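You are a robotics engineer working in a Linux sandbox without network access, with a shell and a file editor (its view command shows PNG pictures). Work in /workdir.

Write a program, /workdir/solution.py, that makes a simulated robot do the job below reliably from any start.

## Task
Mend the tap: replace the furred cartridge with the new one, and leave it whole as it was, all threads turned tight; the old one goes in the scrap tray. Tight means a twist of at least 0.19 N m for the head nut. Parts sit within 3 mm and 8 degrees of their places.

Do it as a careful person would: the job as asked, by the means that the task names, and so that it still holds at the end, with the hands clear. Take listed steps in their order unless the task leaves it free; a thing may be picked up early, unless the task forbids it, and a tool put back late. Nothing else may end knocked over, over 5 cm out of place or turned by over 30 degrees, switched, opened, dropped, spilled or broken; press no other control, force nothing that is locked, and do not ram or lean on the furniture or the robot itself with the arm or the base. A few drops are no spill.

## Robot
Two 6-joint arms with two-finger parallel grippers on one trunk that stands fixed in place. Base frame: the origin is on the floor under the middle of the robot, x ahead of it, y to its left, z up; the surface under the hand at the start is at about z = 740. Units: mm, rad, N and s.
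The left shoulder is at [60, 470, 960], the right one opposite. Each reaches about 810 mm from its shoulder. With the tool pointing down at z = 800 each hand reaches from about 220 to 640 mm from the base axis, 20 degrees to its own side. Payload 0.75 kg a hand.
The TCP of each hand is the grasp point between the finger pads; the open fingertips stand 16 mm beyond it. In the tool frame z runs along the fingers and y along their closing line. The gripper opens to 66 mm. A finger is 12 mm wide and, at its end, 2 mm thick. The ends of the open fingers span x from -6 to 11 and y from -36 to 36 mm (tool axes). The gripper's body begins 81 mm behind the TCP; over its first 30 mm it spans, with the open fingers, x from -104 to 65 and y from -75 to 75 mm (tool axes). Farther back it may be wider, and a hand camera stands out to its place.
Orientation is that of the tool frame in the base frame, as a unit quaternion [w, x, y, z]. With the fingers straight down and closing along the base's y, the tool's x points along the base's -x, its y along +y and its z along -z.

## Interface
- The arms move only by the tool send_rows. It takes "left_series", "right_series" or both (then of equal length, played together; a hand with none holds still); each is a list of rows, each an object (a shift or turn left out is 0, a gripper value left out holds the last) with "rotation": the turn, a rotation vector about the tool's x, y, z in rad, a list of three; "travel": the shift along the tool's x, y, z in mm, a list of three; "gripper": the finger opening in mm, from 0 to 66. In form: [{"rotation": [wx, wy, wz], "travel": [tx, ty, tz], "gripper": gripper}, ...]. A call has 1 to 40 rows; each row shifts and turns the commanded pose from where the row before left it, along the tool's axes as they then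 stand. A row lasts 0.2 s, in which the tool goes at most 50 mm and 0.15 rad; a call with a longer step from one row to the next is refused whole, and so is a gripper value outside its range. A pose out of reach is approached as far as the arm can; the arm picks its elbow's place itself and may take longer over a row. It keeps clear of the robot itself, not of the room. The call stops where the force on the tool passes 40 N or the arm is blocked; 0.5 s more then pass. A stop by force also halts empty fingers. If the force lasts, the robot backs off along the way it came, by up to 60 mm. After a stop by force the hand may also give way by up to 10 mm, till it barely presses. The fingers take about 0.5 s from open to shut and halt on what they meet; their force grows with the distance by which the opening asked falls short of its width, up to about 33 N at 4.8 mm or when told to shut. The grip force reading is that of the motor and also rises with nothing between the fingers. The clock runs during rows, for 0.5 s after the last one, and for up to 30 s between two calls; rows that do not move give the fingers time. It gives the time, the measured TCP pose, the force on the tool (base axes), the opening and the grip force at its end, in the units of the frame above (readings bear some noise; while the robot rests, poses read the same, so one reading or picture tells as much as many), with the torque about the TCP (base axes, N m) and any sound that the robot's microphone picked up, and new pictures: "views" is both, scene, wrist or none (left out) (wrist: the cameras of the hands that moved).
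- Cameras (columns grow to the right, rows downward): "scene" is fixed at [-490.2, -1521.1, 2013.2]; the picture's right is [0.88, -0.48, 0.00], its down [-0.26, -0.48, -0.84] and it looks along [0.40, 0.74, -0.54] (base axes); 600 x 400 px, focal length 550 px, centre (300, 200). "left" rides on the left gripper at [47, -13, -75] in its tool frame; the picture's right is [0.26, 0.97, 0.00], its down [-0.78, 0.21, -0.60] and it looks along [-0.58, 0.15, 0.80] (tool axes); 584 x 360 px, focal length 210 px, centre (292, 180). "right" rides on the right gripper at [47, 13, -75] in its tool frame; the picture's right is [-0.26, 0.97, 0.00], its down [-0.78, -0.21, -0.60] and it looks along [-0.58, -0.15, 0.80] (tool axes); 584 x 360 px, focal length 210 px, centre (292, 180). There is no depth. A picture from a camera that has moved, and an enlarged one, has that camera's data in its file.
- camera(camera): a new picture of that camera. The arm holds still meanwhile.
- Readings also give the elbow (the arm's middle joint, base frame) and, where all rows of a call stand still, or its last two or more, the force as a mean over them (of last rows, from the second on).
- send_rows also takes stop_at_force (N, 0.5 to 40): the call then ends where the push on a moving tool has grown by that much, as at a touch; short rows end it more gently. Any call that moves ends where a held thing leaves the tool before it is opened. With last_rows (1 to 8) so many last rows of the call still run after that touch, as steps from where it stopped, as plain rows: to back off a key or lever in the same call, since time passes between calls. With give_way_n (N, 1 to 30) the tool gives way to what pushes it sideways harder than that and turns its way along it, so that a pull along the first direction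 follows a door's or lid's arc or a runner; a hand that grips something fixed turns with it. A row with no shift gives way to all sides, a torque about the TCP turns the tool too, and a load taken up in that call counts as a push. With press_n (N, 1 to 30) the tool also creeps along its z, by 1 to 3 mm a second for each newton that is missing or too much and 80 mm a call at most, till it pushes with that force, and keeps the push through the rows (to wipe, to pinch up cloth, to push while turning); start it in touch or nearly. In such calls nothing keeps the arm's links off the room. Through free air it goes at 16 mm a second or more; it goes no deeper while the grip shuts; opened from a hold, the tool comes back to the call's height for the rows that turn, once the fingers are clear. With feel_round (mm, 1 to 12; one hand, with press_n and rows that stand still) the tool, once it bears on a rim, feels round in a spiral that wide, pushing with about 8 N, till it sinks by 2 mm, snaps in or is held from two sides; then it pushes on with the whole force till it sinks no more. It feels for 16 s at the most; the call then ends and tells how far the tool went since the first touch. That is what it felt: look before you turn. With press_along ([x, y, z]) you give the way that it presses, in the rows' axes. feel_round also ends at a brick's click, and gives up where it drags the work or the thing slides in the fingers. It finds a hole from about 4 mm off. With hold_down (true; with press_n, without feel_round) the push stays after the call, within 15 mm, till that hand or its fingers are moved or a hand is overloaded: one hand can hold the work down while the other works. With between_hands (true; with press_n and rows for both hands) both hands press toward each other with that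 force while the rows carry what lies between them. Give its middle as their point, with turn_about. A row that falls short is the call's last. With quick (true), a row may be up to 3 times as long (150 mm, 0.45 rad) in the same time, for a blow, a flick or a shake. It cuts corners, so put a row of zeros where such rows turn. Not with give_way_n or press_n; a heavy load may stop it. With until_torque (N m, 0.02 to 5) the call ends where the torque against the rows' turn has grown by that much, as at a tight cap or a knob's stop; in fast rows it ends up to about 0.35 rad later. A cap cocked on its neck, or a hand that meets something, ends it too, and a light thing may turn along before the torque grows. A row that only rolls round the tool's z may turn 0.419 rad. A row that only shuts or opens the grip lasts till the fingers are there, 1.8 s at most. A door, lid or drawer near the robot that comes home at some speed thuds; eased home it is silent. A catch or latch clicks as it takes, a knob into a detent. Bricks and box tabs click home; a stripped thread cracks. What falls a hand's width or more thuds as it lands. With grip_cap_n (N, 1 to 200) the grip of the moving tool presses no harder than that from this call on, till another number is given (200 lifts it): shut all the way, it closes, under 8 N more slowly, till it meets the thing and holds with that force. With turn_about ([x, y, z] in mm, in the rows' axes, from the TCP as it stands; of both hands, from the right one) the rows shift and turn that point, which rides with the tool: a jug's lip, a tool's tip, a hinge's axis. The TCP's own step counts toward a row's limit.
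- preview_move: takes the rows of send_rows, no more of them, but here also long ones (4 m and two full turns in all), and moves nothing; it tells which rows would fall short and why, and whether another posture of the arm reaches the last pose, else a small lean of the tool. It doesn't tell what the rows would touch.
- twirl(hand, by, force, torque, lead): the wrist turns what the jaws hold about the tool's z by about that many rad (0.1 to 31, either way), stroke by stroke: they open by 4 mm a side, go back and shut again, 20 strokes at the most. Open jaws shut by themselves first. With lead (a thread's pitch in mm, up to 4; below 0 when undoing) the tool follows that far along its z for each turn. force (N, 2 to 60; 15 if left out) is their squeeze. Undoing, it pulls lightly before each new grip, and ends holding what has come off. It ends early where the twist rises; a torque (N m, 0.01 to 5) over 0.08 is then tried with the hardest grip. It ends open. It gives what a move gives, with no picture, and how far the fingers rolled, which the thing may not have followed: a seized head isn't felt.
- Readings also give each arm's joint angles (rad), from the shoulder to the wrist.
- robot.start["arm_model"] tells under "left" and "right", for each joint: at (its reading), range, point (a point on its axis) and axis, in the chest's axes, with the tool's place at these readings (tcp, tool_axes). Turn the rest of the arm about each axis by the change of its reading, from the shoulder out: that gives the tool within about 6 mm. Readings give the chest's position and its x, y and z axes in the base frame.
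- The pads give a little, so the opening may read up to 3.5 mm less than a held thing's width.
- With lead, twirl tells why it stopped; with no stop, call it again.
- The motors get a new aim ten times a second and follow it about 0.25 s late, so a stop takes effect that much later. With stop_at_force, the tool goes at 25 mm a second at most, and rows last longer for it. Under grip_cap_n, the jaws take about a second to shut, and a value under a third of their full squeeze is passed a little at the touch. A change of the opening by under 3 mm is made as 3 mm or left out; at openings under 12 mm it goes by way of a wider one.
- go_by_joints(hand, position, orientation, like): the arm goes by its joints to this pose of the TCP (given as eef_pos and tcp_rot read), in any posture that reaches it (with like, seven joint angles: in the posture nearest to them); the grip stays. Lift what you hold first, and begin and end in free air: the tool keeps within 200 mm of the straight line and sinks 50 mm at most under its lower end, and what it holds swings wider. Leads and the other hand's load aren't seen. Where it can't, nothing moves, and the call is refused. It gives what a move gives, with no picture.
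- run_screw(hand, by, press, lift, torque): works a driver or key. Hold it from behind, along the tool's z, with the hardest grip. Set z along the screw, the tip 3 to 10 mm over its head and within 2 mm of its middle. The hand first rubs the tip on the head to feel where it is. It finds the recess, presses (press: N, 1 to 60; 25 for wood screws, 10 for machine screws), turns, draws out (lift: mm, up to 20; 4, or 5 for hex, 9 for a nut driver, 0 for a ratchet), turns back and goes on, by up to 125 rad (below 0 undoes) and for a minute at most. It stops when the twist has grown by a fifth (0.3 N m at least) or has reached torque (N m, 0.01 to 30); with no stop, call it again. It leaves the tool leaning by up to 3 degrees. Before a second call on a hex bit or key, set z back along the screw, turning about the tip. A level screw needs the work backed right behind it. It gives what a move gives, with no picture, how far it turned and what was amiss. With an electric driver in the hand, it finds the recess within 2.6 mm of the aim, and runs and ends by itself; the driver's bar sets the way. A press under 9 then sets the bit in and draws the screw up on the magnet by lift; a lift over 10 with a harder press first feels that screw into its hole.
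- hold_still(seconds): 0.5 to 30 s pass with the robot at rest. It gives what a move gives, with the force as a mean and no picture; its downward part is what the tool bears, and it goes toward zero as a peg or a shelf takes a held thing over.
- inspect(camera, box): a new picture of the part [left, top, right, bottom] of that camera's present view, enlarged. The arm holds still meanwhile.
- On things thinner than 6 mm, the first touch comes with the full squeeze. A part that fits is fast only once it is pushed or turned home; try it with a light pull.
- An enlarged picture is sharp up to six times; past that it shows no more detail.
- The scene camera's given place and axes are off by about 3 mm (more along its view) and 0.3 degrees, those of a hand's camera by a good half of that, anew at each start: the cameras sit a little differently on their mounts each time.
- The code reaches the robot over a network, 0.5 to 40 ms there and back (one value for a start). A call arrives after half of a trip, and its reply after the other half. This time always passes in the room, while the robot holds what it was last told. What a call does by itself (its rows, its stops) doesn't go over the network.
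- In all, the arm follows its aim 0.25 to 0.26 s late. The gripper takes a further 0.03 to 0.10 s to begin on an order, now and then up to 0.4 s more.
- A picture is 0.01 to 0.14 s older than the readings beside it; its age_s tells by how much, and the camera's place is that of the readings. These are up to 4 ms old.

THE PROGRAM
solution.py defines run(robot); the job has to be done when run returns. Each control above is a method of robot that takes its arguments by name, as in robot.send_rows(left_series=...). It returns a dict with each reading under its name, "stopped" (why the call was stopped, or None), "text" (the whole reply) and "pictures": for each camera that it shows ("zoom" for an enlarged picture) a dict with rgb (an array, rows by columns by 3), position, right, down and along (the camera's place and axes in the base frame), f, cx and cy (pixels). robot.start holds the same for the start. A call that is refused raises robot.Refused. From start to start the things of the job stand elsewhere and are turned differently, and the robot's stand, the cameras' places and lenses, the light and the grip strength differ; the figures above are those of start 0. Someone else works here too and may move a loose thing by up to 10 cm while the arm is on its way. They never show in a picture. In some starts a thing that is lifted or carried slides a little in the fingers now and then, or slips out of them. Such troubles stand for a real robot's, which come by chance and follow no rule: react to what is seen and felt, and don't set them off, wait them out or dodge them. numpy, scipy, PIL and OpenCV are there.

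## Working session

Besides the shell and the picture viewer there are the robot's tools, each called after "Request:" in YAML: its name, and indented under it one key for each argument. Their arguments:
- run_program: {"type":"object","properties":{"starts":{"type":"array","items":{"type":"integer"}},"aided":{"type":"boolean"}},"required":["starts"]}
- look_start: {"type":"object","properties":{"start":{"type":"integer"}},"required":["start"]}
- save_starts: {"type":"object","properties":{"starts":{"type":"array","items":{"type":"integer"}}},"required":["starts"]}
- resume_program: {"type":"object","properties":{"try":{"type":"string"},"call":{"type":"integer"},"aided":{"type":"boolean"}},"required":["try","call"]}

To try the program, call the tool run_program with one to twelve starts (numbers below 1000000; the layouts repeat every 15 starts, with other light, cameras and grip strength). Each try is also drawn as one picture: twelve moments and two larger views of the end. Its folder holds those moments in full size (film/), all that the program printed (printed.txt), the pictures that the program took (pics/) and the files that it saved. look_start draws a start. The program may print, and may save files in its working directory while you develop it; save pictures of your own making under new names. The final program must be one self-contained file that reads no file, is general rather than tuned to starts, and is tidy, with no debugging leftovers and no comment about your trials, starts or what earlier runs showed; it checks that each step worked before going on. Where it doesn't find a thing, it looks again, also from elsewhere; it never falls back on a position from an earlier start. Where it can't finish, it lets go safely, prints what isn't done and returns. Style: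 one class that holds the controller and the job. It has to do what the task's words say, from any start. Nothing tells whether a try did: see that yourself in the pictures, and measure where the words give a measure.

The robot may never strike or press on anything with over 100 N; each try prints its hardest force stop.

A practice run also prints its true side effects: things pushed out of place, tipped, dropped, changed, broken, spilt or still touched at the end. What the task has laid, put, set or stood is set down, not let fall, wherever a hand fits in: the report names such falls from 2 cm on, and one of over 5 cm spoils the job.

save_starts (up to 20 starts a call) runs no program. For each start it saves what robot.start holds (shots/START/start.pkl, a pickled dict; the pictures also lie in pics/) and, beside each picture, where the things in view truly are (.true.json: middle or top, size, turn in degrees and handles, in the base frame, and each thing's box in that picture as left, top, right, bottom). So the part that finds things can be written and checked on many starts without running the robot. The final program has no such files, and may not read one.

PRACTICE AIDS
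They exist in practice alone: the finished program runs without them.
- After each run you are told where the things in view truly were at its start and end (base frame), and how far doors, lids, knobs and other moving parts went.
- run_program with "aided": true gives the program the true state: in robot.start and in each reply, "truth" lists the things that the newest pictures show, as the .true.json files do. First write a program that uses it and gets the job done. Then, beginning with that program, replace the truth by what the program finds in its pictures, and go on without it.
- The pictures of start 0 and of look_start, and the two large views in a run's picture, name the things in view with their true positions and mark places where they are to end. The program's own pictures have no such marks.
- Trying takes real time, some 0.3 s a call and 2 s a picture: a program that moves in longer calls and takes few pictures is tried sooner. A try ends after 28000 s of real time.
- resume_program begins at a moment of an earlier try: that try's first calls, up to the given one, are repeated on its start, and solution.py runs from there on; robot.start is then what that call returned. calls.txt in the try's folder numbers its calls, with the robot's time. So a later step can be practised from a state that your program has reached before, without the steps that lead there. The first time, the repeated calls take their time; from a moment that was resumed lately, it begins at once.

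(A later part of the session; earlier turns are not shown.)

```bash
cd /workdir; cat geo.py arms.py
```

```text
"""Mends a tap with two arms: takes off cap, nut and ring, swaps the cartridge, and builds the tap up again.

Each arm first learns where its hand truly is by fitting the outlines of the tap to its camera's pictures. Every part is
looked at before it is gripped, in the fingers, and after it has been set down. The next step always follows from what is
known about the parts, so that one that has slipped or was moved is searched for, picked up, and fitted after all.
"""
from collections import Counter
from functools import lru_cache, partial
from itertools import dropwhile
from types import SimpleNamespace

import cv2
import numpy as np
from scipy.spatial.transform import Rotation

# Places are given in the tap's frame: its origin is on the table under the tap's axis, its axes are the base's.
UP = np.array([0., 0., 1.])
TABLE_Z = 740.
CARRY_Z = 230.
AXIS = np.zeros(2)
HOLDER = np.array([50., -135.])  # the new cartridge's seat in the holder that is fixed beside the tap
TRAY_HALF = np.array([70., 55.])
LEAD = 2.5 / (2 * np.pi)  # of the nut's thread, per radian
NUT_TIGHT_Z, NUT_FREE_Z = 110., 117.5  # of the nut's lower rim

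# Upright posts that enclose the tap with its spout, and the holder of the new cartridge: x, y, radius, bottom, top.
FIXTURES = [(0, 0, 24, 0, 120), (0, 0, 38, 0, 25),
            (-35, 0, 16, 55, 94), (-55, 0, 16, 65, 98), (-75, 0, 16, 67, 100), (-95, 0, 17, 58, 100),
            (50, -132, 27, 0, 22), (50, -160, 25, 0, 22), (50, -188, 27, 0, 22)]

# Places whose views cover the table in a search.
LOOKOUTS = np.array([(-50, -150), (-50, 0), (-50, 150), (10, -270), (0, 260), (-150, -70), (-150, 90), (-130, -290),
                     (-20, -410), (100, -90), (100, 100)], float)

JOINTS = [0, 1, 3, 4, 5, 6]  # those of the readings that move
FRICTION = np.array([6., 13., 11., 4., 4., 5.5]) * 1e-3  # how far each joint trails its command
BEND = np.array([0, -.5, 1, 0, -.5, 0])  # a joint motion that hardly moves the hand of a nearly stretched arm
PAD = np.array([3., 0., 6.])  # the middle of the finger pads, in tool axes
LEANS = (-.6, .85)  # how far the hand may lean backwards and forwards
TRIES = 8
SEEN = .68  # the rating of a fit from which a part counts as seen

# The parts as stacks of drums: bottom, top, radius, and the kinds of edge that the side and the ends show.
CAP = [(0, 35.4, 19.5, "steel", "metal"), (35.4, 37.4, 17.5, None, "any"), (37.4, 37.4, 6.9, None, "dot"), (0, 0, 16, None, "dark")]
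NUT = [(.5, 35.5, 21.5, "steel", "metal"), (35.5, 43.3, 14.8, "any", "any"), (.5, .5, 17.5, None, "dark")]
SPRING = [(0, 22, 8.7, "steel", "any")]
RING = [(0, 9.5, 15.4, "cream", "cream"), (9.5, 9.5, 6.3, None, "any")]
STEM = [(46.5, 89.5, 4.3, "steel", "any"), (89.5, 91, 2.8, None, "any")]
OLD = [(0, 36, 12, "green", None), (36, 46.5, 15.5, "green", "green")] + STEM
SEALS = [(z - .7, z + .7, 12.2, "seal", "seal") for z in (7.5, 25.5)]
NEW = [(0, 36, 12, "gold", None), (36, 46, 15.5, "gold", "brass")] + SEALS + STEM

# Streaks of light on a part's side: from which to which strength they count, and how much.
STREAKS = {"cap": (1.2, 2.8, .4), "nut": (3., 7., .6)}


class Trouble(Exception):
    """A step has not worked."""


# ---------------------------------------------------------------- geometry

def rotm(v):
    angle = np.linalg.norm(v)
    if angle < 1e-12:
        return np.eye(3)
    x, y, z = np.asarray(v) / angle
    k = np.array([[0, -z, y], [z, 0, -x], [-y, x, 0]])
    return np.eye(3) + np.sin(angle) * k + (1 - np.cos(angle)) * k @ k


def rotv(rot):
    return Rotation.from_matrix(rot).as_rotvec()


def frame(position, rot):
    pose = np.eye(4)
    u, _, vt = np.linalg.svd(rot)
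    pose[:3, :3], pose[:3, 3] = u @ vt, position
    return pose


def inverse(pose):
    out = np.eye(4)
    out[:3, :3] = pose[:3, :3].T
    out[:3, 3] = -out[:3, :3] @ pose[:3, 3]
    return out


def apply(pose, points):
    return np.asarray(points, float) @ pose[:3, :3].T + pose[:3, 3]


def nudged(pose, step):
    """The pose shifted by step[:3] and turned about its own origin by step[3:]."""
    out = pose.copy()
    out[:3, 3] += step[:3]
    if len(step) > 3:
        out[:3, :3] = rotm(step[3:]) @ pose[:3, :3]
    return out


def between(start, end):
    return np.r_[end[:3, 3] - start[:3, 3], rotv(end[:3, :3] @ start[:3, :3].T)]


def count_near(points, point, radius):
    return sum(np.linalg.norm(each[:2] - point[:2]) < radius for each in points)


def tool_frame(position, heading, lean=0., local=(0., 0., 0.)):
    """The tool with its point local at position: fingers down, leaning along heading, closing line level."""
    rot = rotm(UP * heading) @ rotm([0, -lean, 0]) @ np.diag([-1., 1., -1.])
    return frame(np.asarray(position, float) - rot @ local, rot)


def attitude(pose):
    """Heading and lean of a tool pose."""
    return np.arctan2(-pose[0, 1], pose[1, 1]), np.arctan2(-pose[2, 0], -pose[2, 2])


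def upright_lean(axis):
    """The lean at which a held part stands upright whose axis, in tool axes, is this."""
    return np.arctan2(-axis[0], -axis[2])


def quarter_turns(axis):
    """By how many quarter turns such a part must be off upright for the hand to clear the table."""
    return next(n for n in (0, 1, -1, 2, -2) if LEANS[0] - .22 < upright_lean(axis) + n * np.pi / 2 < LEANS[1] + .22)


def is_slanted(pose):
    return not -.15 < attitude(pose)[1] < .8


@lru_cache(None)
def hand_points(opening):
    """Points on the outside of the fingers, the gripper's body and the wrist, in tool axes."""
    points = [(x, y, z) for x in np.linspace(-104, 65, 8) for y in np.linspace(-75, 75, 7) for z in (-81, -111)
              if z == -81 or x in (-104, 65) or abs(y) == 75]
    points += [(x, y, z) for x in (-35, 35) for y in (-35, 35) for z in (-150, -190, -230)]
    for s in np.linspace(0, 1, 7):
        for x in (-6 - 18 * s, 11 + 18 * s):
            for y in (opening / 2, opening / 2 + 3 + 39 * s):
                points += [(x, y, 18 - 99 * s), (x, -y, 18 - 99 * s)]
    return np.array(points, float)


def forward(arm, q):
    """Tool pose in the base frame and its Jacobian."""
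    rot, shift = np.eye(3), np.zeros(3)
    axes, points = np.zeros((6, 3)), np.zeros((6, 3))
    for i in range(6):
        axes[i], points[i] = rot @ arm.axes[i], rot @ arm.points[i] + shift
        rot = rot @ rotm(arm.axes[i] * (q[i] - arm.at[i]))
        shift = points[i] - rot @ arm.points[i]
    pose = np.eye(4)
    pose[:3, :3], pose[:3, 3] = rot, shift
    pose = pose @ arm.tool
    return pose, np.vstack([np.cross(axes, pose[:3, 3] - points).T, axes.T])


def true_tool(arm, q, x=None):
    """Tool pose in the tap's frame for the joint readings q, under the calibration x."""
    x = arm.x if x is None else x
    q = q + x[0:6] + x[6:12]
    a, b, c = np.cumsum(q[[1, 2, 4]])
    q[[1, 2, 4]] += x[12:15] * [.5 * np.sin(a) + .5 * np.sin(b + .2), np.sin(b + .2), np.sin(c + .2)]
    pose, jacobian = forward(arm, q)
    rot = rotm(x[18:21])
    pose[:3, :3], pose[:3, 3] = rot @ pose[:3, :3], rot @ (pose[:3, 3] - arm.points[1]) + x[15:18]
    return pose, np.vstack([rot @ jacobian[:3], rot @ jacobian[3:]])


def true_camera(arm, q, x=None):
    x = arm.x if x is None else x
    return true_tool(arm, q, x)[0] @ nudged(arm.mount, x[21:27])


def solve(arm, goal, q):
    """Joint readings at which the tool truly has the goal pose, and what is left of the error."""
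    weight = np.array([1, 1, 1, 200, 200, 200.])
    for _ in range(60):
        pose, jacobian = true_tool(arm, q)
        error, jacobian = between(pose, goal) * weight, jacobian * weight[:, None]
        if np.linalg.norm(error) < .02:
            break
        step = np.linalg.solve(jacobian.T @ jacobian + 4 * np.eye(6), jacobian.T @ error)
        q = np.clip(q + step / max(1, np.abs(step).max() / .3), *arm.limits)
    return q, np.linalg.norm(error)


def route(arm, q, goal, step):
    """Joint waypoints along the straight line to the goal pose, closer at both ends; None if that is out of reach."""
    start, path, bend = true_tool(arm, q)[0], [], min(q[4] - .02, .22)  # a straight wrist can't be steered
    way = between(start, goal)
    count = int(max(np.linalg.norm(way[:3]) / step, np.linalg.norm(way[3:]) / .09) * 1.25) + 1
    for t in np.arange(1, count + 1) / count:
        q, error = solve(arm, nudged(start, way * (t - np.sin(2 * np.pi * t) / (8 * np.pi))), q)
        if error > 1 or q[4] < bend:
            return None
        path.append(q)
    return path


class TapMender:
    """The controller of both arms, and the job."""

    def __init__(self, robot):
        self.robot = robot
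        self.now = dict(robot.start)
        self.views = list(robot.start["pictures"].values())
        self.heard = ""
        self.arms = self.left, self.right = self.make_arm("left"), self.make_arm("right")
        self.cap = self.make_part("cap", CAP, (18, 36.8), (19, 36.8), 145.)
        self.spring = self.make_part("spring", SPRING, (23, 17.6), (16, 17.6), 145.)
        self.nut = self.make_part("nut", NUT, (20, 42.3), (18, 42.3), NUT_FREE_Z, self.spring, 35.)
        self.ring = self.make_part("ring", RING, (3.5, 29), (5, 29), 132.)
        self.old = self.make_part("old cartridge", OLD, (72, 8), (41, 29.5), 86., self.ring, 46.)
        self.new = self.make_part("new cartridge", NEW, (72, 8), (41, 29.5), 86., self.ring, 46.)
        self.parts = [self.cap, self.nut, self.old, self.new, self.spring, self.ring]
        self.nut.pose[2, 3] = NUT_TIGHT_Z
        self.new.pose[:3, 3] = *HOLDER, 4
        self.tray = None
        self.nut_free, self.nut_tight, self.cap_fast, self.spring_felt = False, True, True, False
        self.upset, self.setbacks = False, 0
        self.chance = np.random.default_rng(0)

    # ----------------------------------------------------------- the parts

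    @staticmethod
    def make_part(name, drums, grip, waist, home, carries=None, ledge=0.):
        """Grip and waist are height and width where it is taken, standing and lying; home is its foot's height in the tap."""
        return SimpleNamespace(name=name, drums=drums, grip=grip, waist=waist, home=home, carries=carries, ledge=ledge,
                               pose=stand(UP * home, UP), placed=True, sought=0, finds=[], times_laid=0)

    @staticmethod
    def rider(part):
        """The part that sits loosely on this one's ledge, if any does."""
        rider = part.carries
        if rider and rider.placed == part.placed and np.linalg.norm(rider.pose[:3, 3] - apply(part.pose, UP * part.ledge)) < 6:
            return rider
        return None

    def put(self, part, pose, placed=True):
        """Notes where a part is; one that is held or lost is not placed."""
        rider = self.rider(part)
        part.pose, part.placed = pose, placed
        if rider:
            self.put(rider, nudged(pose, pose[:3, 2] * part.ledge), placed)

    def lose(self, rider):
        """Notes that a part is no longer on its ledge."""
        self.put(rider, nudged(rider.pose, -20 * UP), False)

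    def drums(self, part):
        """The part's shape with its rider on it; the spring has play there, so it only hides things."""
        rider = self.rider(part)
        riding = [drum[:3] + (None, None) if rider is self.spring else drum for drum in rider.drums] if rider else []
        return part.drums + [(bottom + part.ledge, top + part.ledge, *rest) for bottom, top, *rest in riding]

    def size(self, part):
        """Height and radius."""
        return np.max([drum[1:3] for drum in self.drums(part)], 0)

    def top(self, part):
        height, radius = self.size(part)
        return part.pose[2, 3] + max(height * part.pose[2, 2], 0) + radius * np.hypot(*part.pose[:2, 2])

    @staticmethod
    def middle(part):
        return apply(part.pose, UP * part.waist[0])

    @staticmethod
    def stands(part):
        return part.pose[2, 2] > .8

    @staticmethod
    def resting(part, point, axis):
        """The pose at which the part rests on the point, with its axis along the one given."""
        low = min(min(bottom * axis[2], top * axis[2]) - radius * np.hypot(*axis[:2]) for bottom, top, radius, *_ in part.drums)
        return stand(point - np.r_[axis[:2] * part.waist[0], low], axis)

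    def at_rest(self, part, pose):
        """The pose to which the part settles on the ground from this one: standing, upturned or lying."""
        axis = unit(np.round(pose[2, 2]) * UP if abs(pose[2, 2]) > .7 else pose[:3, 2] * [1, 1, 0])
        return self.resting(part, self.ground(apply(pose, UP * part.waist[0])[:2]), axis)

    @staticmethod
    def is_at(part, place):
        return part.placed and np.linalg.norm(part.pose[:2, 3] - place) < 5 and part.pose[2, 2] > .99

    def on_tap(self, part):
        return part.placed and np.linalg.norm(self.middle(part)[:2]) < 25 and self.middle(part)[2] > 100

    def is_fitted(self, part):
        if part is self.spring:
            return self.rider(self.nut) is part
        if part is self.new and part.finds:  # the tap's brass rim looks like it, so a find there has to be gripped first
            return False
        return self.is_at(part, AXIS) and part.pose[2, 3] < part.home + 4.5 and (part is not self.cap or self.cap_fast)

    def over_tray(self, point):
        return self.tray is not None and (np.abs(apply(inverse(self.tray), point)[:2]) < TRAY_HALF - 10).all()

    def ground(self, place):
        """The point of the table, the tap's plate, the holder or the tray at this place."""
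        if (np.abs(place - [50, -160]) < [22, 50]).all():
            return np.r_[place, 22.]
        return np.r_[place, 8. if (np.abs(place) < [50, 60]).all() else 4. * self.over_tray(np.r_[place, 0])]

    # ------------------------------------------------------------ the arms

    def make_arm(self, name):
        start = self.robot.start
        model = start["arm_model"][name]
        chest = frame(start["chest position"], np.array(start["chest axes"]).T)
        axes = np.array(model["axis"])[JOINTS] @ chest[:3, :3].T
        arm = SimpleNamespace(
            name=name, side=1 if name == "left" else -1, hold=None, lean=None, sag=np.zeros(6),
            at=np.array(model["at"])[JOINTS], axes=unit(axes), points=apply(chest, np.array(model["point"])[JOINTS]),
            tool=chest @ frame(model["tcp"], np.array(model["tool_axes"]).T),
            limits=np.array(model["range"])[JOINTS].T + [[.12], [-.12]])
        self.read(arm)
        arm.command, arm.q_seen = arm.q.copy(), arm.q.copy()
        arm.mount = inverse(forward(arm, arm.q)[0]) @ camera_frame(start["pictures"][name])
        self.reset(arm, AXIS)
        return arm

    @staticmethod
    def reset(arm, tap):
        """Begins the arm's calibration afresh, with the tap at that place of the base frame."""
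        arm.x = np.zeros(27)
        arm.x[15:18] = arm.points[1] - np.r_[tap, TABLE_Z]
        arm.slop = np.array([1.5, 1.5, 2, 3, 3, 3]) * 1e-3
        arm.cov = np.diag(np.r_[.02, .02, .025, .06, .04, .07, arm.slop, .01, .01, .01,
                                12, 12, 3, .002, .002, .03, 1.5, 1.5, 1.5, .003, .003, .003] ** 2)

    def read(self, arm):
        """Joint angles that agree best with the joint and the pose readings."""
        w, x, y, z = self.now[arm.name + "_tcp_rot"]
        pose = frame(self.now[arm.name + "_eef_pos"], Rotation.from_quat([x, y, z, w]).as_matrix())
        q = np.array(self.now[arm.name + "_joint angles"])[JOINTS]
        at, jacobian = forward(arm, q)
        weight = np.array([.12, .12, .12, 8e-4, 8e-4, 8e-4]) ** -2
        arm.q = q + np.linalg.solve(jacobian.T * weight @ jacobian + np.eye(6) / 6e-4 ** 2,
                                    jacobian.T * weight @ between(at, pose))
        arm.gap = self.now[arm.name + "_finger_gap"]
        arm.lift = self.now[arm.name + "_wrist_force"][2]
        arm.twist = self.now[arm.name + "_torque"][2]

    def call(self, control, **arguments):
        try:
            reply = getattr(self.robot, control)(**arguments)
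        except self.robot.Refused as refusal:
            raise Trouble("a call was refused (%s)" % refusal)
        self.now.update(reply)
        self.heard += "".join(line for line in reply["text"].splitlines() if line.startswith("heard"))
        self.read(self.left)
        self.read(self.right)
        return reply

    def pose(self, arm):
        return true_tool(arm, arm.q)[0]

    def send(self, arm, commands, rest=0, gripper=None, **options):
        """Sends joint commands as rows; returns why the arm was stopped, if it was."""
        rows, last, stopped = [], forward(arm, arm.command)[0], None
        for command in commands:
            way = between(last, forward(arm, command)[0])
            count = int(max(np.linalg.norm(way[:3]) / 40, np.linalg.norm(way[3:]) / .135)) + 1
            for arm.command in np.linspace(arm.command, command, count + 1)[1:]:
                pose = forward(arm, arm.command)[0]
                step, last = inverse(last) @ pose, pose
                rows.append({"travel": step[:3, 3].tolist(), "rotation": rotv(step[:3, :3]).tolist()})
        single = len(rows) == 1
        rows += [{} for _ in range(rest)]
        if gripper is not None:
            rows[0]["gripper"] = float(gripper)
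        while rows and not stopped:
            reply, rows = self.call("send_rows", **{arm.name + "_series": rows[:40]}, **options), rows[40:]
            stopped = reply["stopped"] or ("out of reach" if "out of reach" in reply["text"] else None)
        if stopped and not (single and stopped == "out of reach"):  # a single row that falls short stays in force
            arm.command = arm.q.copy()
        if arm.hold and (arm.gap < arm.hold.gap / 2 or "left the tool" in (stopped or "")):
            part, local, arm.hold = arm.hold.part, arm.hold.local, None
            self.put(part, self.pose(arm) @ local, False)
            raise Trouble("the %s slipped out of the fingers" % part.name)
        return stopped

    def follow(self, arm, path, learn=.5, start=None, friction=FRICTION, **options):
        """Runs along joint waypoints, each joint's command leading by that joint's friction."""
        path, start = np.array(path), arm.q if start is None else start
        steps = np.diff(np.vstack([start, path]), axis=0)
        lead, leads = np.clip((arm.command - start - arm.sag) / friction, -1, 1), []
        for k in range(len(path)):
            ahead = steps[k:k + 3].sum(0)
            lead = np.where(np.abs(ahead) > 8e-4, np.sign(ahead), lead * .5)
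            leads.append(lead)
        stopped = self.send(arm, path + arm.sag + friction * leads, **options)
        if stopped:
            raise Trouble("the %s arm was stopped (%s)" % (arm.name, stopped))
        miss, moved = path[-1] - arm.q, (np.abs(lead) == 1) & (np.abs(path[-1] - start) > 8e-4)
        bend = BEND * (miss[2] - np.clip(miss[2], -.015, .015)) * (arm.q[2] < .9)
        sag = arm.sag + np.clip((miss - bend) * moved * learn, -.008, .008)
        arm.sag = np.clip(sag, -.025, .025)
        arm.command = arm.command - bend - (sag - arm.sag)  # these are no sag but errors in the reckoned command

    def move(self, arm, goal, step=25., within=None, **options):
        """Goes along the straight line to the goal pose, slowly at both ends."""
        path = route(arm, arm.q, goal, step)
        if path is None:
            raise Trouble("the %s arm cannot reach that far" % arm.name)
        self.follow(arm, path, **options)
        if within:
            self.settle(arm, goal, within)

    def settle(self, arm, goal, within, upright=.5):
        """Takes out the error that friction has left, moving as few joints as will do."""
        weight, friction = np.array([1, 1, upright, 40, 40, 10]), FRICTION
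        for tries in range(25):
            pose, jacobian = true_tool(arm, arm.q)
            error, jacobian = between(pose, goal) * weight, jacobian * weight[:, None]
            if np.linalg.norm(error) < within * max(1, tries / 10):
                return
            chosen = []
            while len(chosen) < 6:
                fits = {j: np.linalg.lstsq(jacobian[:, chosen + [j]], error, rcond=None)[0] for j in range(6) if j not in chosen}
                left = {j: np.linalg.norm(error - jacobian[:, chosen + [j]] @ step) for j, step in fits.items()}
                chosen.append(min(left, key=left.get))
                if left[chosen[-1]] < .6 * within:
                    break
            way = np.zeros(6)
            way[chosen] = fits[chosen[-1]] / max(1, np.abs(fits[chosen[-1]]).max() / .06)
            target = arm.q + way
            self.follow(arm, [target], friction=friction)
            overshoot = np.maximum((arm.q - target) * np.sign(way) - .002, 0)  # a joint that bears little load has less friction
            friction = np.maximum(friction - .5 * overshoot * (tries > 0), .15 * FRICTION)
        raise Trouble("the %s hand does not get to its place" % arm.name)

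    def lower(self, arm, goal, push=5., step=3.):
        """Goes straight down in short steps till something bears the hand up; returns its height over the goal."""
        height, free, sags = self.pose(arm)[2, 3] - goal[2, 3], [], [arm.sag.copy()]
        last = solve(arm, nudged(goal, UP * height), arm.q)[0]
        while height > -3 * step - 3:
            height -= step
            target = solve(arm, nudged(goal, UP * height), last)[0]
            self.follow(arm, [target], learn=.3, start=last)
            last = target
            sags.append(arm.sag.copy())
            if arm.lift > (np.median(free[-5:]) + push if len(free) >= 2 else 20):
                arm.sag = sags[max(len(sags) - 3, 0)]
                break
            free.append(arm.lift)
        return self.pose(arm)[2, 3] - goal[2, 3]

    def shift(self, arm, up=0., turn=0., roll=0., aside=0., **options):
        """Raises the command as it stands, so that a push that is there stays; turn and the wrist's roll are anticlockwise."""
        way = solve(arm, nudged(self.pose(arm), np.r_[UP * up + aside, UP * turn]), arm.q)[0] - arm.q
        way[5] += arm.side * roll
        return self.send(arm, [arm.command + way], **options)

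    def relax(self, arm):
        self.send(arm, [arm.q + arm.sag])

    def grip(self, arm, opening):
        self.send(arm, [], rest=1, gripper=opening)
```

```bash
cd /workdir; cat vis.py; cat dbg.py sol_dbg.py sol_stage.py build.sh
```

```text
# ------------------------------------------------------------------ vision

def camera_frame(picture):
    return frame(picture["position"], np.array([picture["right"], picture["down"], picture["along"]]).T)


def project(picture, camera, points):
    local = (np.asarray(points, float) - camera[:3, 3]) @ camera[:3, :3]
    return local[..., :2] / np.maximum(local[..., 2:], 1.) * picture["f"] + [picture["cx"] - .5, picture["cy"] - .5]


def sample(picture, pixels):
    """Colours at the pixels (an array of rows by columns by 2), and which of them lie in the picture."""
    if "smooth" not in picture:
        picture["smooth"] = cv2.GaussianBlur(picture["rgb"].astype(np.float32), (0, 0), .8)
    image = picture["smooth"]
    u, v = np.moveaxis(np.clip(pixels, -9, 9999).astype(np.float32), -1, 0)
    inside = (u > 0) & (v > 0) & (u < image.shape[1] - 1) & (v < image.shape[0] - 1)
    return cv2.remap(image, u, v, cv2.INTER_LINEAR, borderMode=cv2.BORDER_REPLICATE), inside


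def ramp(x, low, high):
    return np.clip((x - low) / (high - low), 0, 1)


def warmth(c):
    return np.log((c[..., 0] + 6) / (c[..., 2] + 6))


def redness(c):
    return np.log((c[..., 0] + 6) / (c[..., 1] + 6))


def light(c):
    return (c[..., 0] + c[..., 1] + c[..., 2]) / 3 + 2


def wood(c):
    return ramp(warmth(c), .2, .45)


def blue(c):
    return ramp(warmth(c), -.1, -.3)


def bluish(c):
    return ramp(warmth(c), .08, -.2)


def red(c):
    return ramp(redness(c), .6, .8)


def grey(c):
    return ramp(np.abs(warmth(c)), .4, .22)


def cream(c):
    return grey(c) * ramp(light(c), 60, 100) * ramp(redness(c), -.16, -.08)


def contrast(inner, outer):
    return ramp(np.linalg.norm(np.log((inner + 10) / (outer + 10)), axis=-1), .12, .9)


EDGES = {
    "any": lambda i, o: .4 * contrast(i, o),
    "plate": lambda i, o: bluish(i) * wood(o) * ramp(warmth(o) - warmth(i), .3, 1.6),
    "grey": lambda i, o: grey(i) * wood(o) * ramp(warmth(o) - warmth(i), .2, .7),
    "metal": lambda i, o: grey(i) * (.4 * contrast(i, o) + .6 * wood(o) * ramp(warmth(o) - warmth(i), .2, .6)),
    "screw": lambda i, o: bluish(o) * ramp(light(i) / light(o), 1.1, 2.5) * ramp(warmth(i), -.45, -.25),
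    "hole": lambda i, o: grey(o) * ramp(light(o) / light(i), 1.1, 3.),
    "dark": lambda i, o: ramp(light(o) / light(i), 1.2, 3.),
    "dot": lambda i, o: 2 * ramp(warmth(i), -.12, -.5) * ramp(warmth(o) - warmth(i), .1, .7),
    "brass": lambda i, o: ramp(warmth(i), .25, .45) * ramp(redness(i), .35, .25) * ramp(light(i) / light(o), 1.1, 2.),
    "gold": lambda i, o: .4 * contrast(i, o) + .6 * EDGES["brass"](i, o),
    "seal": lambda i, o: ramp(np.abs(redness(i) - redness(o)), .15, .4),
    "steel": lambda i, o: .4 * contrast(i, o) + .4 * EDGES["grey"](i, o),
    "wire": lambda i, o: grey(i) * ramp(light(i) / light(o), 1.15, 2.),
    "bore": lambda i, o: EDGES["brass"](o, i),
    "cream": lambda i, o: cream(i) * contrast(i, o) * ramp(light(i) / light(o), .9, 1.1),
    "green": lambda i, o: ramp(redness(i), -.08, -.25) * ramp(redness(o) - redness(i), .1, .45),
}


def unit(v):
    return v / (np.linalg.norm(v, axis=-1, keepdims=True) + 1e-12)


def across(points, tangents, outs, eye):
    """An outline: its points, and the outward directions across it as seen from eye."""
    normals = unit(np.cross(tangents, eye - points))
    return points, normals * np.sign((normals * outs).sum(-1, keepdims=True))


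def circle(centre, radius, eye):
    angle = np.arange(.5, 8 + int(1.5 * radius)) * 2 * np.pi / (8 + int(1.5 * radius))
    outs = np.c_[np.cos(angle), np.sin(angle), 0 * angle]
    return across(np.asarray(centre, float) + radius * outs, np.cross(UP, outs), outs, eye)


def block(centre, half, height, eye, bevel=0.):
    """Outline of a block that lies on the table."""
    lines = []
    for axis, sign in ((0, 1), (0, -1), (1, 1), (1, -1)):
        out = np.eye(3)[axis] * sign
        along = np.cross(UP, out)
        edge = np.r_[centre, 0.] + out * (half[axis] - bevel)
        edge[2] = bevel if (eye - edge) @ out > bevel else height - bevel
        steps = np.arange(4 - half[1 - axis], half[1 - axis] - 3, 5.)
        points, normals = across(edge + steps[:, None] * along, along, out, eye)
        lines.append((points + bevel * normals, normals))
    return map(np.vstack, zip(*lines))


def stand(foot, axis):
    """A frame with its origin at foot and its z along axis."""
    x = unit(np.cross(np.eye(3)[np.abs(axis).argmin()], axis))
    return frame(foot, np.array([x, np.cross(axis, x), axis]).T)


def lathe(drums, pose, eye):
    """Outlines of a stack of drums (bottom, top, radius, edge kinds of its side and of its ends) along pose's z."""
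    eye, found = apply(inverse(pose), eye), []
    for bottom, top, radius, side, end in drums:
        if abs(pose[2, 2]) > .85:  # upright, a shiny side only mirrors the table and a seal hardly shows
            side, end = {"steel": ("any", end), "gold": ("any", end), "seal": (None, None)}.get(side, (side, end))
        near, far = (top, bottom) if eye[2] > top else (bottom, top)
        if end:
            found.append((end if abs(eye[2] - far) > top - bottom else side or end, *circle(UP * near, radius, eye)))
        if side and np.hypot(*eye[:2]) > radius:
            found.append((side, *circle(UP * far, radius, eye)))
            heights = np.arange(bottom + 1.5, top, 4.)[:, None] * UP
            for turn in np.arccos(radius / np.hypot(*eye[:2])) * np.array([1, -1]):
                out = rotm(UP * turn) @ unit(eye * [1, 1, 0])
                found.append((side, *across(heights + radius * out, UP, out, eye)))
    out = []
    for kind, points, normals in found:
        rays = (points + .3 * normals)[:, None] + unit(eye - points)[:, None] * np.arange(1., 100.)[:, None]
        height, radial = rays[..., 2], np.hypot(rays[..., 0], rays[..., 1])
        inside = [(height > bottom) & (height < top) & (radial < radius - .2) for bottom, top, radius, *_ in drums]
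        seen = ~np.any(inside, (0, 2))
        out.append((kind, apply(pose, points[seen]), normals[seen] @ pose[:3, :3].T))
    return out


def coil(pose, eye):
    """Outline of both edges of the spring's wire on the side towards the eye; seen from its end, of the end turn."""
    eye = apply(inverse(pose), eye)
    if abs(unit(eye)[2]) > .8:
        turn, height = np.linspace(-3, 3, 20), np.full(20, 21.1 if eye[2] > 0 else .9)
    else:
        turn, height = (each.ravel() for each in np.meshgrid(np.linspace(-1, 1, 7), 3.3 + 3.85 * np.arange(5)))
        height = height + .61 * turn
    angle = np.arctan2(eye[1], eye[0]) + turn
    outs = np.c_[np.cos(angle), np.sin(angle), 0 * angle]
    points, normals = across(7.8 * outs + height[:, None] * UP, np.cross(UP, outs), UP + outs, eye)
    normals = np.vstack([normals, -normals])
    return "wire", apply(pose, np.vstack([points, points]) + .9 * normals), normals @ pose[:3, :3].T


def behind_fingers(points, eye, tool, gap):
    rays = apply(inverse(tool), eye + unit(points - eye)[:, None] * np.arange(10., 130., 1.5)[:, None])
    x, y, back = np.abs(rays[..., 0] - 3), np.abs(rays[..., 1]) - gap / 2, 19 - rays[..., 2]
    before = np.arange(10., 130., 1.5) < np.linalg.norm(points - eye, axis=1)[:, None]
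    return (before & (back > 0) & (x < 5 + .1 * back + .1 * y) & (y > .05 * back) & (y < 3 + .7 * back)).any(1)


def behind_posts(points, eye, posts):
    x, y, z = np.linspace(points, eye, 60).T[..., None]
    return ((np.hypot(x - posts[:, 0], y - posts[:, 1]) < posts[:, 2] - 2) & (z > posts[:, 3]) & (z < posts[:, 4])).any((1, 2))


def find_edges(picture, camera, kind, points, normals, reach):
    """Looks up to reach mm across an outline for its edge: points, image places, directions and errors."""
    scale = picture["f"] / np.linalg.norm(points - camera[:3, 3], axis=1).mean()
    span, w = int(reach * scale) + 1, 3 if scale > 1.5 else 2
    pixels = project(picture, camera, points)
    along = project(picture, camera, points + .1 * np.cross(normals, unit(points - camera[:3, 3]))) - pixels
    normal = unit(along[:, ::-1] * [1, -1])
    normal *= np.sign(((project(picture, camera, points + .1 * normals) - pixels) * normal).sum(1))[:, None]
    colours, inside = sample(picture, pixels[:, None] + normal[:, None] * np.arange(-span - w - 1, span + w + 2)[:, None])
    n, rows = 2 * span + 1, np.arange(len(points))
    inner = (colours[:, :n] + colours[:, 1:n + 1]) / 2
    outer = (colours[:, -n - 1:-1] + colours[:, -n:]) / 2
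    change = unit(inner - outer)
    slope = ((colours[:, w:w + n] - colours[:, w + 2:w + 2 + n]) * change).sum(-1)
    score = EDGES[kind](inner, outer) * inside[:, :n] * inside[:, -n:]
    best = (np.sqrt(score) * np.maximum(slope, 0)).argmax(1)
    near = colours[rows[:, None], best[:, None] + np.arange(2 * w + 3)]
    slope = np.maximum((-np.diff(near, axis=1) * change[rows, best][:, None]).sum(-1), 0)
    slope = np.maximum(slope - .3 * slope.max(1, keepdims=True), 0)
    offset = best - span + slope @ (np.arange(2 * w + 2) - w - .5) / (slope.sum(1) + 1e-9)
    ok = score[rows, best] > .1
    places = (pixels + normal * offset[:, None] - [picture["cx"] - .5, picture["cy"] - .5]) / picture["f"]
    error = np.hypot(.15 * scale, .25) / picture["f"] * (2 if kind in ("any", "gold", "steel", "wire") else 1)
    return points[ok], places[ok], normal[ok], np.full(ok.sum(), error)


def motion(pivot, step):
    """The rigid motion that shifts by step[:3] and turns about the pivot by step[3:]."""
    rot = rotm(step[3:])
    return frame(pivot + step[:3] - rot @ pivot, rot)


def evidence(picture, camera, outlines, pivot, steps, width):
    """For each step of the thing, how much of its outlines then lies within width mm of fitting edges."""
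    turns, total = Rotation.from_rotvec(steps[:, 3:]).as_matrix().transpose(0, 2, 1), np.zeros(len(steps))
    for kind, points, normals in outlines:
        (inner, here), (outer, there) = (
            sample(picture, project(picture, camera, (points + way * normals - pivot) @ turns + (pivot + steps[:, :3])[:, None]))
            for way in (-width, width))
        total += (EDGES[kind](inner, outer) * here * there).sum(1)
    return total


def rough_step(picture, camera, lines, pivot, spread, around, chance):
    """The step near the one given that lays most of the lines on fitting edges, by ever finer random trials."""
    belief, draws = np.linalg.inv(spread), chance.multivariate_normal(np.zeros(6), spread, 7000) * 1.4
    steps = around + np.vstack([np.zeros(6), draws[:3000]])
    for k, (width, shrink) in enumerate(((4., .4), (2.5, .2), (1.8, .1), (1.2, .04), (.8, 0.))):
        score = evidence(picture, camera, lines, pivot, steps, width) - .2 * (steps @ belief * steps).sum(1)
        best = steps[np.argsort(-score)[:20]]
        steps = np.vstack([best, np.repeat(best, 40, 0) + shrink * draws[3000 + 800 * k:][:800]])
    return steps[0]


def area(pixels):
    return cv2.contourArea(cv2.convexHull(pixels.astype(np.float32))) if len(pixels) > 2 else 0.


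def refine(picture, camera, outlines, pivot, spread, step, reaches):
    """Improves the step by the edges found within ever smaller reaches of the outlines, and rates the result."""
    belief, information, good = np.linalg.inv(spread), np.zeros((6, 6)), []
    for reach in reaches:
        view = inverse(motion(pivot, step)) @ camera
        lines = outlines(view)
        if not lines:
            break
        points, places, normals, errors = map(np.concatenate, zip(*(find_edges(picture, view, *line, reach) for line in lines)))
        loose = 2 * max(1., reach / 1.5, reach - 1.5)
        for _ in range(4):
            moved = apply(motion(pivot, step), points)
            local = (moved - camera[:3, 3]) @ camera[:3, :3]
            flat = local[:, :2] / local[:, 2:]
            miss = ((flat - places) * normals).sum(1) / errors
            pull = np.c_[normals, -(flat * normals).sum(1)] @ camera[:3, :3].T / (local[:, 2] * errors)[:, None]
            jacobian = np.c_[pull, np.cross(moved - pivot - step[:3], pull)]
            weight = (loose * (1 + (miss / loose) ** 2)) ** -2
            information = jacobian.T @ (jacobian * weight[:, None])
            step = step - np.linalg.solve(information + belief, jacobian.T @ (weight * miss) + belief @ step)
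        good = places[np.abs(miss) < 2] * picture["f"]
    telling = [line for line in lines if line[0] != "any"]
    supports = [evidence(picture, camera, [line], pivot, step[None], .8)[0] for line in telling]
    support, unseen = sum(supports), [line[0] for line, each in zip(telling, supports) if each < .15 * len(line[1])]
    in_view = sum(sample(picture, project(picture, view, line[1])[None])[1].sum() for line in lines)
    return SimpleNamespace(step=step, motion=motion(pivot, step), spread=np.linalg.inv(information + belief),
                           good=len(good), extent=area(good), whole=len(good) / (in_view + 5), unseen=unseen,
                           share=support / (sum(len(line[1]) for line in telling) + 5),
                           score=len(good) + 1.5 * support, surprise=np.sqrt(step @ belief @ step))


def fit(picture, camera, outlines, pivot, spread, chance, rounds=1):
    """Lays outlines(camera) on the picture's edges by a step about the pivot that has the prior covariance spread."""
    def seen_from(view):
        return [outline for outline in outlines(view) if len(outline[1])]

    fits, around = [], np.zeros(6)
    for k in range(rounds):
        step = rough_step(picture, camera, seen_from(camera), pivot, spread * (.3 if k % 2 else 1), around * (k % 2), chance)
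        for wide in ((), (7., 4.))[:rounds]:
            fits.append(refine(picture, camera, seen_from, pivot, spread, step, wide + (2.5, 1.5, 1., 1.)))
        best = max(fits, key=lambda found: found.score)
        around = best.step
    return best


def streaks(picture, camera, pose, drum):
    """How much the light varies round a drum's side in streaks along its axis, as it does on shiny metal."""
    eye, (bottom, top, radius) = apply(inverse(pose), camera[:3, 3]), drum[:3]
    angle, z = np.meshgrid(np.arctan2(eye[1], eye[0]) + np.linspace(-1, 1, 41), np.linspace(bottom + 5, top - 5, 12))
    side = apply(pose, np.dstack([radius * np.cos(angle), radius * np.sin(angle), z]))
    colours = sample(picture, project(picture, camera, side))[0]
    return np.abs(np.diff(np.log(light(colours) + 8).mean(0))).sum()


def top_view(picture, camera, low, high, height, cell):
    """The picture as seen from straight above on a level plane; rows run along x, columns along y."""
    x, y = np.meshgrid(np.arange(low[0], high[0], cell), np.arange(low[1], high[1], cell), indexing="ij")
    return sample(picture, project(picture, camera, np.dstack([x, y, np.full(x.shape, height)])))


def correlate(image, kernel):
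    return cv2.filter2D(image.astype(np.float32), -1, kernel.astype(np.float32), borderType=cv2.BORDER_CONSTANT)


def blob(image):
    return cv2.GaussianBlur(image, (0, 0), 3.5) - cv2.GaussianBlur(image, (0, 0), 12)


def large_areas(mask):
    """Those parts of a mask that are too wide to be a part of the tap."""
    solid = cv2.morphologyEx(mask.astype(np.uint8), cv2.MORPH_CLOSE, np.ones((3, 3)))
    wide = cv2.morphologyEx(solid, cv2.MORPH_OPEN, cv2.getStructuringElement(cv2.MORPH_ELLIPSE, (33, 33)))
    return cv2.dilate(wide, np.ones((3, 3))) > 0


def slab_scores(picture, camera, colour, half, turn, height, low, high, cell=2.5):
    """For each place on the table, how well a coloured rectangle on bare wood fits there."""
    colours, inside = top_view(picture, camera, low, high, height, cell)
    x, y = np.mgrid[-110:110.1:cell, -110:110.1:cell]
    beyond = (np.abs(np.dstack([x, y]) @ rotm(UP * turn)[:2, :2]) - half).max(-1)
    slab, margin = beyond < 0, (beyond >= 0) & (beyond < 20)
    own, bare = colour(colours) * inside, wood(colours) * (1 - colour(colours)) * inside
    return (correlate(own, 1. * slab - margin) + correlate(bare, .3 * margin - .5 * slab)) / slab.sum()


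def peak(score, low, cell=2.5):
    return low + cell * np.array(np.unravel_index(score.argmax(), score.shape))


import zlib,pickle,os,sys,json,traceback,numpy as np,cv2
import tap
from tap import *
np.set_printoptions(precision=1,suppress=True,linewidth=200)
TRUE={'cap':'push cap','nut':'head nut','ring':'thrust ring','old cartridge':'furred cartridge','new cartridge':'new cartridge','spring':'return spring'}
def draw(pic,cam,lines,reach=1.):
    im=pic['rgb'][:,:,::-1].copy()
    def dots(P,col):
        for a in project(pic,cam,P):
            if np.abs(a).max()<2000: cv2.circle(im,tuple(np.round(a*16).astype(int)),14,col,-1,cv2.LINE_AA,4)
    for k,P,N in lines:
        if len(P): dots(P,(0,0,255)); dots(find_edges(pic,cam,k,P,N,reach)[0],(0,255,0))
    return im
class Debug:
    ncall=0; fits=None; ticks=None; tag='pic'; origin=None; logf=None
    def log(s,*a):
        with open('log.txt','a') as f: print(f'#{s.ncall}',*a,file=f)
    def note(s,*a): print(f'#{s.ncall}',*a); s.log('!!',*a)
    def call(s,control,**kw):
        r=super().call(control,**kw); s.ncall+=1
        if not hasattr(s,'trace'): s.trace=[]
        s.trace.append(dict(n=s.ncall,control=control,kw=kw,r={k:v for k,v in r.items() if k!='pictures'},ql=s.left.q.copy(),qr=s.right.q.copy(),cl=s.left.command.copy(),cr=s.right.command.copy(),xl=s.left.x.copy(),xr=s.right.x.copy(),sl=s.left.sag.copy(),sr=s.right.sag.copy()))
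        s.snap()
        if r.get('stopped'): s.log('STOP',r['stopped'][:90])
        for l in r['text'].split('\n'):
            if l.startswith('heard'): s.log(l)
        if control in('inspect','camera'):
            p=list(r['pictures'].values())[0]; s.lastpic=p
            if kw['camera']!='scene':
                arm=getattr(s,kw['camera']); os.makedirs('shots',exist_ok=True); h=arm.hold
                pickle.dump(dict(pic={k:v for k,v in p.items() if k not in('smooth','rgb')},png=cv2.imencode('.png',p['rgb'])[1],cam=true_camera(arm,arm.q),tool=s.pose(arm),gap=arm.gap,arm=arm.name,truth=r.get('truth'),origin=s.origin,tray=s.tray,
                    hold=h and (h.part.name,h.local),parts={q.name:(q.pose.copy(),q.placed,s.rider(q) and s.rider(q).name) for q in s.parts}),open(f'shots/{s.ncall:04d}_{s.tag}.pkl','wb'))
                if control=='camera': s.img(p['rgb'][:,:,::-1].copy(),s.tag)
        return r
    def img(s,im,tag):
        os.makedirs('dbg',exist_ok=True); cv2.imwrite(f'dbg/{s.ncall:04d}_{tag}.jpg',im,[1,90])
    def match(s,arm,picture,outlines,pivot,spread,*a,**k):
        r=super().match(arm,picture,outlines,pivot,spread,*a,**k); s.found=r
        view=inverse(r.motion)@true_camera(arm,arm.q); im=lambda: draw(picture,view,outlines(view[:3,3]))
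        if s.fits is None: s.img(im(),s.tag)
        else: s.fits.append((r,im))
        return r
    def sight(s,arm,*a):
        tool=s.pose(arm); s.tag='sight'; ok=super().sight(arm,*a); d=between(tool,s.pose(arm)); s.tag='pic'
        (s.log if ok or any(p.sought for p in s.parts) else s.note)(f'sight {arm.name[0]} at {tool[:3,3].round()} ok={ok} good={s.found.good} whole={s.found.whole:.2f} shift={d[:3]} rot={np.degrees(d[3:])}'); return ok
    def examine(s,arm,part,guesses):
        s.tag=('held_' if arm.hold else 'at_' if part.placed else 'find_')+part.name[:3]; s.fits=[]; r=super().examine(arm,part,guesses)
        f,im=min(zip(s.fits,guesses*2),key=lambda e:np.abs(e[0][0].motion@e[1].pose-r.pose).sum())[0]; s.fits=None; s.img(im(),s.tag); R=s.pose(arm)[:3,:3] if arm.hold else np.eye(3)
        bad=r.rating<SEEN; big=(bad or np.linalg.norm(f.step[:3])>9 or np.linalg.norm(f.step[3:])>.25) and (part.placed or arm.hold) and len(guesses) in(1,4)
        t=s.truth(part.name); tr='' if not t or s.origin is None else f" true {np.array(t['centre'])-s.origin} tilt {t['tilt']}"
        (s.note if big else s.log)(s.tag,f'r={r.rating:.2f}{"B"*r.bare} step={R.T@f.step[:3]} {np.degrees(R.T@f.step[3:]).round()} at {apply(r.pose,UP*part.waist[0]).round()} ax {np.round(r.pose[:3,2]*10)}')
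        s.log('     ',f'w={f.whole:.2f} sh={f.share:.2f} su={f.surprise:.1f} guess {guesses[0].pivot} gap={arm.gap}',tr); s.tag='pic'; return r
    def search(s,part):
        super().search(part); t=s.truth(part.name)
        s.note('FOUND',part.name[:3],apply(part.pose,UP*max(d[1] for d in part.drums)/2).round(),np.round(part.pose[:3,2]*10),t and s.origin is not None and (np.array(t['centre'])-s.origin,t['tilt']))
    def locate_tray(s,arm):
        old=s.tray; s.tag='tray'; r=super().locate_tray(arm); s.tag='pic'
        t=s.truth('scrap tray'); e=(s.tray[:2,3]-(np.array(t['centre'])-s.origin)[:2]) if t and r else np.zeros(2)
        (s.note if np.linalg.norm(e)>14 else s.log)('tray',r,s.tray is not None and s.tray[:2,3],'err',e,t and r and (np.degrees(np.arctan2(s.tray[1,0],s.tray[0,0]))-t['yaw']+90)%180-90); return r
    def show(s,arm,tag=''):
        s.log(f"t={s.now['time']:.0f} {tag} {arm.name[0]} p={s.pose(arm)[:3,3]} Fz={arm.lift} Tz={arm.twist} gap={arm.gap} q={arm.q.round(2).tolist()}")
    def follow(s,arm,*a,**k):
        super().follow(arm,*a,**k)
        if s.ticks is not None:
            e=between(s.tgoal,s.pose(arm)); s.ticks.append(f'{e[2]:.0f}({e[0]:.0f},{e[1]:.0f}|{arm.lift:.0f})')
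    def lower(s,arm,goal,*a,**k):
        s.ticks=[]; s.tgoal=goal; r=None
        try: r=super().lower(arm,goal,*a,**k); return r
        finally: s.log('lower',' '.join(s.ticks[-6:]),'->',r and np.round(r,1)); s.ticks=None
    def check_hold(s,arm):
        a=arm.hold.slide; r=super().check_hold(arm)
        if abs(arm.hold.slide-a)>5: s.note('slide',arm.hold.part.name[:3],round(arm.hold.slide))
        return r
    def close_on(s,arm,part,*a):
        try: super().close_on(arm,part,*a)
        finally: s.show(arm,'close '+part.name)
    def let_go(s,arm,*a,**k):
        s.show(arm,'let go '+arm.hold.part.name); super().let_go(arm,*a,**k)
    def end_stroke(s,arm,*a):
        s.show(arm,'stroke'); super().end_stroke(arm,*a)
    def attempt(s,action):
        name=getattr(action,'func',action).__name__+' '+' '.join(a.name for a in getattr(action,'args',[]))
        s.log(f"==== {name} t={s.now['time']:.0f}")
        def go():
            try: action()
            except Trouble as e:
                s.log(brief(e)); print(f'#{s.ncall}',str(e)[4:60],'|','>'.join(brief(e).split(' in ')[-1].split('>')[:5])); raise
        import contextlib,io
        out=io.StringIO()
        with contextlib.redirect_stdout(out): super().attempt(go)
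        print(''.join(l for l in out.getvalue().splitlines(1) if not l.startswith('Trouble')),end='')
    def snap(s):
        s.trace[-1]['state']=zlib.compress(pickle.dumps({k:v for k,v in s.__dict__.items() if k not in('robot','trace','lastpic','now','ticks','views','fits')}),1)
    def dump(s): pickle.dump(dict(trace=getattr(s,'trace',[]),left=s.left,right=s.right,start=s.robot.start),open('trace.pkl','wb'))
    @classmethod
    def resume(c,robot,run,n):
        d=pickle.load(open(f'/workdir/runs/{run}/trace.pkl','rb')); s=c.__new__(c); t=[t for t in d['trace'] if t['n']==n][0]
        now={}
        for u in d['trace']:
            if u['n']<=n: now.update(u['r'])
        now.update(robot.start); s.now=now; s.robot=robot; s.__dict__.update(pickle.loads(zlib.decompress(t['state']))); robot.start=d['start']
        return s
    def truth(s,name):
        for t in s.now.get('truth') or []:
            if t['name']==TRUE.get(name,name): return t
def brief(e):
    tb=[f.name for f in traceback.extract_tb(e.__traceback__) if f.filename.endswith('tap.py')]
    return f'{type(e).__name__}: {e} in {">".join(tb)}'
import sys,os; sys.path.insert(0,'/workdir')
from dbg import *
class J(Debug,TapMender): pass
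def run(robot):
    s=J(robot)
    t=s.truth('cap'); s.origin=t and np.array(t['centre'])*[1,1,0]+[0,0,740]
    try: s.run(); print('calls',s.ncall)
    except Exception as e:
        s.note(brief(e)); s.log(traceback.format_exc())
    finally: s.dump()
import sys,os; sys.path.insert(0,'/workdir')
from dbg import *
CFG=json.load(open('/workdir/stage.json'))
class J(Debug,TapMender):
    def scan(s,*a):
        if s.ncall>1000: raise RuntimeError('too long')
        return super().scan(*a)
    fuse=None; plan=(); trick=None
    def flipping(s,part): return s.plan.get('flip')==part.name and abs(part.pose[2,2])<.5
    def flip(s,part): part.pose=stand(apply(part.pose,UP*2*part.waist[0]),-part.pose[:3,2])
    def grips(s,arm,part):
        f=s.flipping(part) and arm.hold is None
        if f: s.flip(part)
        try: return super().grips(arm,part)
        finally:
            if f: s.flip(part)
    def check_hold(s,arm): return not getattr(arm.hold,'fake',0) and super().check_hold(arm)
    def let_go(s,arm,pose=None):
        h=arm.hold; super().let_go(arm,pose)
        if getattr(h,'fake',0):
            if s.stands(h.part): s.plan.pop('flip'); s.put(h.part,h.part.pose,False); raise Trouble('staged flip')
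            s.flip(h.part)
    def close_on(s,arm,part):
        f=s.flipping(part)
        if f: s.flip(part)
        s.close_on2(arm,part); arm.hold.fake=f
    def close_on2(s,arm,part):
        s.count=getattr(s,'count',Counter()); s.count[part.name[:3]]+=1; key=part.name[:3]+str(s.count[part.name[:3]])
        up=s.plan.get('slid',{}).get(key,0)
        if up: s.move(arm,nudged(s.pose(arm),UP*up),6.,.8); s.note('STAGED slide',key,up)
        super().close_on(arm,part); s.fuse=None
        if up: arm.hold.local=inverse(s.pose(arm))@nudged(s.pose(arm)@arm.hold.local,UP*up)
        v=s.plan.get(key)
        if v is not None and not isinstance(v,list): s.fuse=v
    def take(s,arm,part):
        super().take(arm,part); v=s.plan.get(part.name[:3]+str(s.count[part.name[:3]]))
        if isinstance(v,list):   # [x,y,z,lean change]: tip the part over there and drop it from z
            x,y,z,dl=v; h,l=attitude(s.pose(arm)); s.make_way(arm); P=np.array([x,y,0.]); s.travel(arm,s.hub(arm,P)); b=s.bearing(arm,P)
            s.travel(arm,tool_frame(P+UP*(z+30),b,l+dl)); s.move(arm,tool_frame(P+UP*z,b,l+dl)); s.drop(arm)
    def drop(s,arm):
        h=arm.hold; arm.hold=None; s.note('STAGED drop',h.part.name[:3],'from',(s.pose(arm)@h.local)[:3,3].round())
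        s.grip(arm,min(arm.gap+8,66)); s.send(arm,[],rest=2); s.put(h.part,s.pose(arm)@h.local,False); raise Trouble('    staged')
    def follow(s,arm,path,*a,**k):
        if arm.hold and s.fuse is not None:
            P=np.array([s.pose(arm)[:3,3]]+[true_tool(arm,q)[0][:3,3] for q in path]); d=np.cumsum(np.linalg.norm(np.diff(P,axis=0),axis=1))
            if d[-1]>s.fuse:
                n=int(np.argmax(d>s.fuse))+1; s.fuse=None; super().follow(arm,path[:n],*a,**k); s.drop(arm)
            s.fuse-=d[-1]
        super().follow(arm,path,*a,**k)
    def put_on(s,part):
        key='mv'+part.name[:3]
        if key in s.plan:
            d=s.plan.pop(key); s.put(part,nudged(part.pose,np.r_[d,0])); s.note('STAGED belief',key,d)
        super().put_on(part)
    def feel_ring(s,arm,grip):
        super().feel_ring(arm,grip)
        if s.plan.pop('deep',0): s.move(arm,nudged(s.pose(arm),-6*UP),3.); s.note('STAGED deep')
def stage(s,robot):
    t=s.truth('cap'); key=min(CFG,key=lambda k:np.abs(np.array(CFG[k]['eef'])-robot.start['right_eef_pos']-0).sum()+np.abs(np.array(CFG[k]['tap'])-t['centre'][:2]).sum())
    s.plan=CFG[key]['plan']; s.origin=np.array(t['centre'])*[1,1,0]+[0,0,740]
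def run(robot):
    s=J(robot); stage(s,robot)
    try: s.run(); print('calls',s.ncall)
    except Exception as e:
        s.note(brief(e)); s.log(traceback.format_exc())
    finally: s.dump()
#!/bin/sh
cd /workdir && cat geo.py vis.py arms.py plan.py look.py job.py > tap.py && python3 -c "import tap"
```

```bash
cd /workdir; ./build.sh; cp sol_dbg.py solution.py; rm -rf runs/*/pics; ls runs | tail -15
```

```text
039_start127
039_start128
040_start126
042_start126
042_start127
042_start129
042_start130
042_start131
042_start132
042_start133
042_start134
042_start136
042_start141
042_start156
042_start171
```

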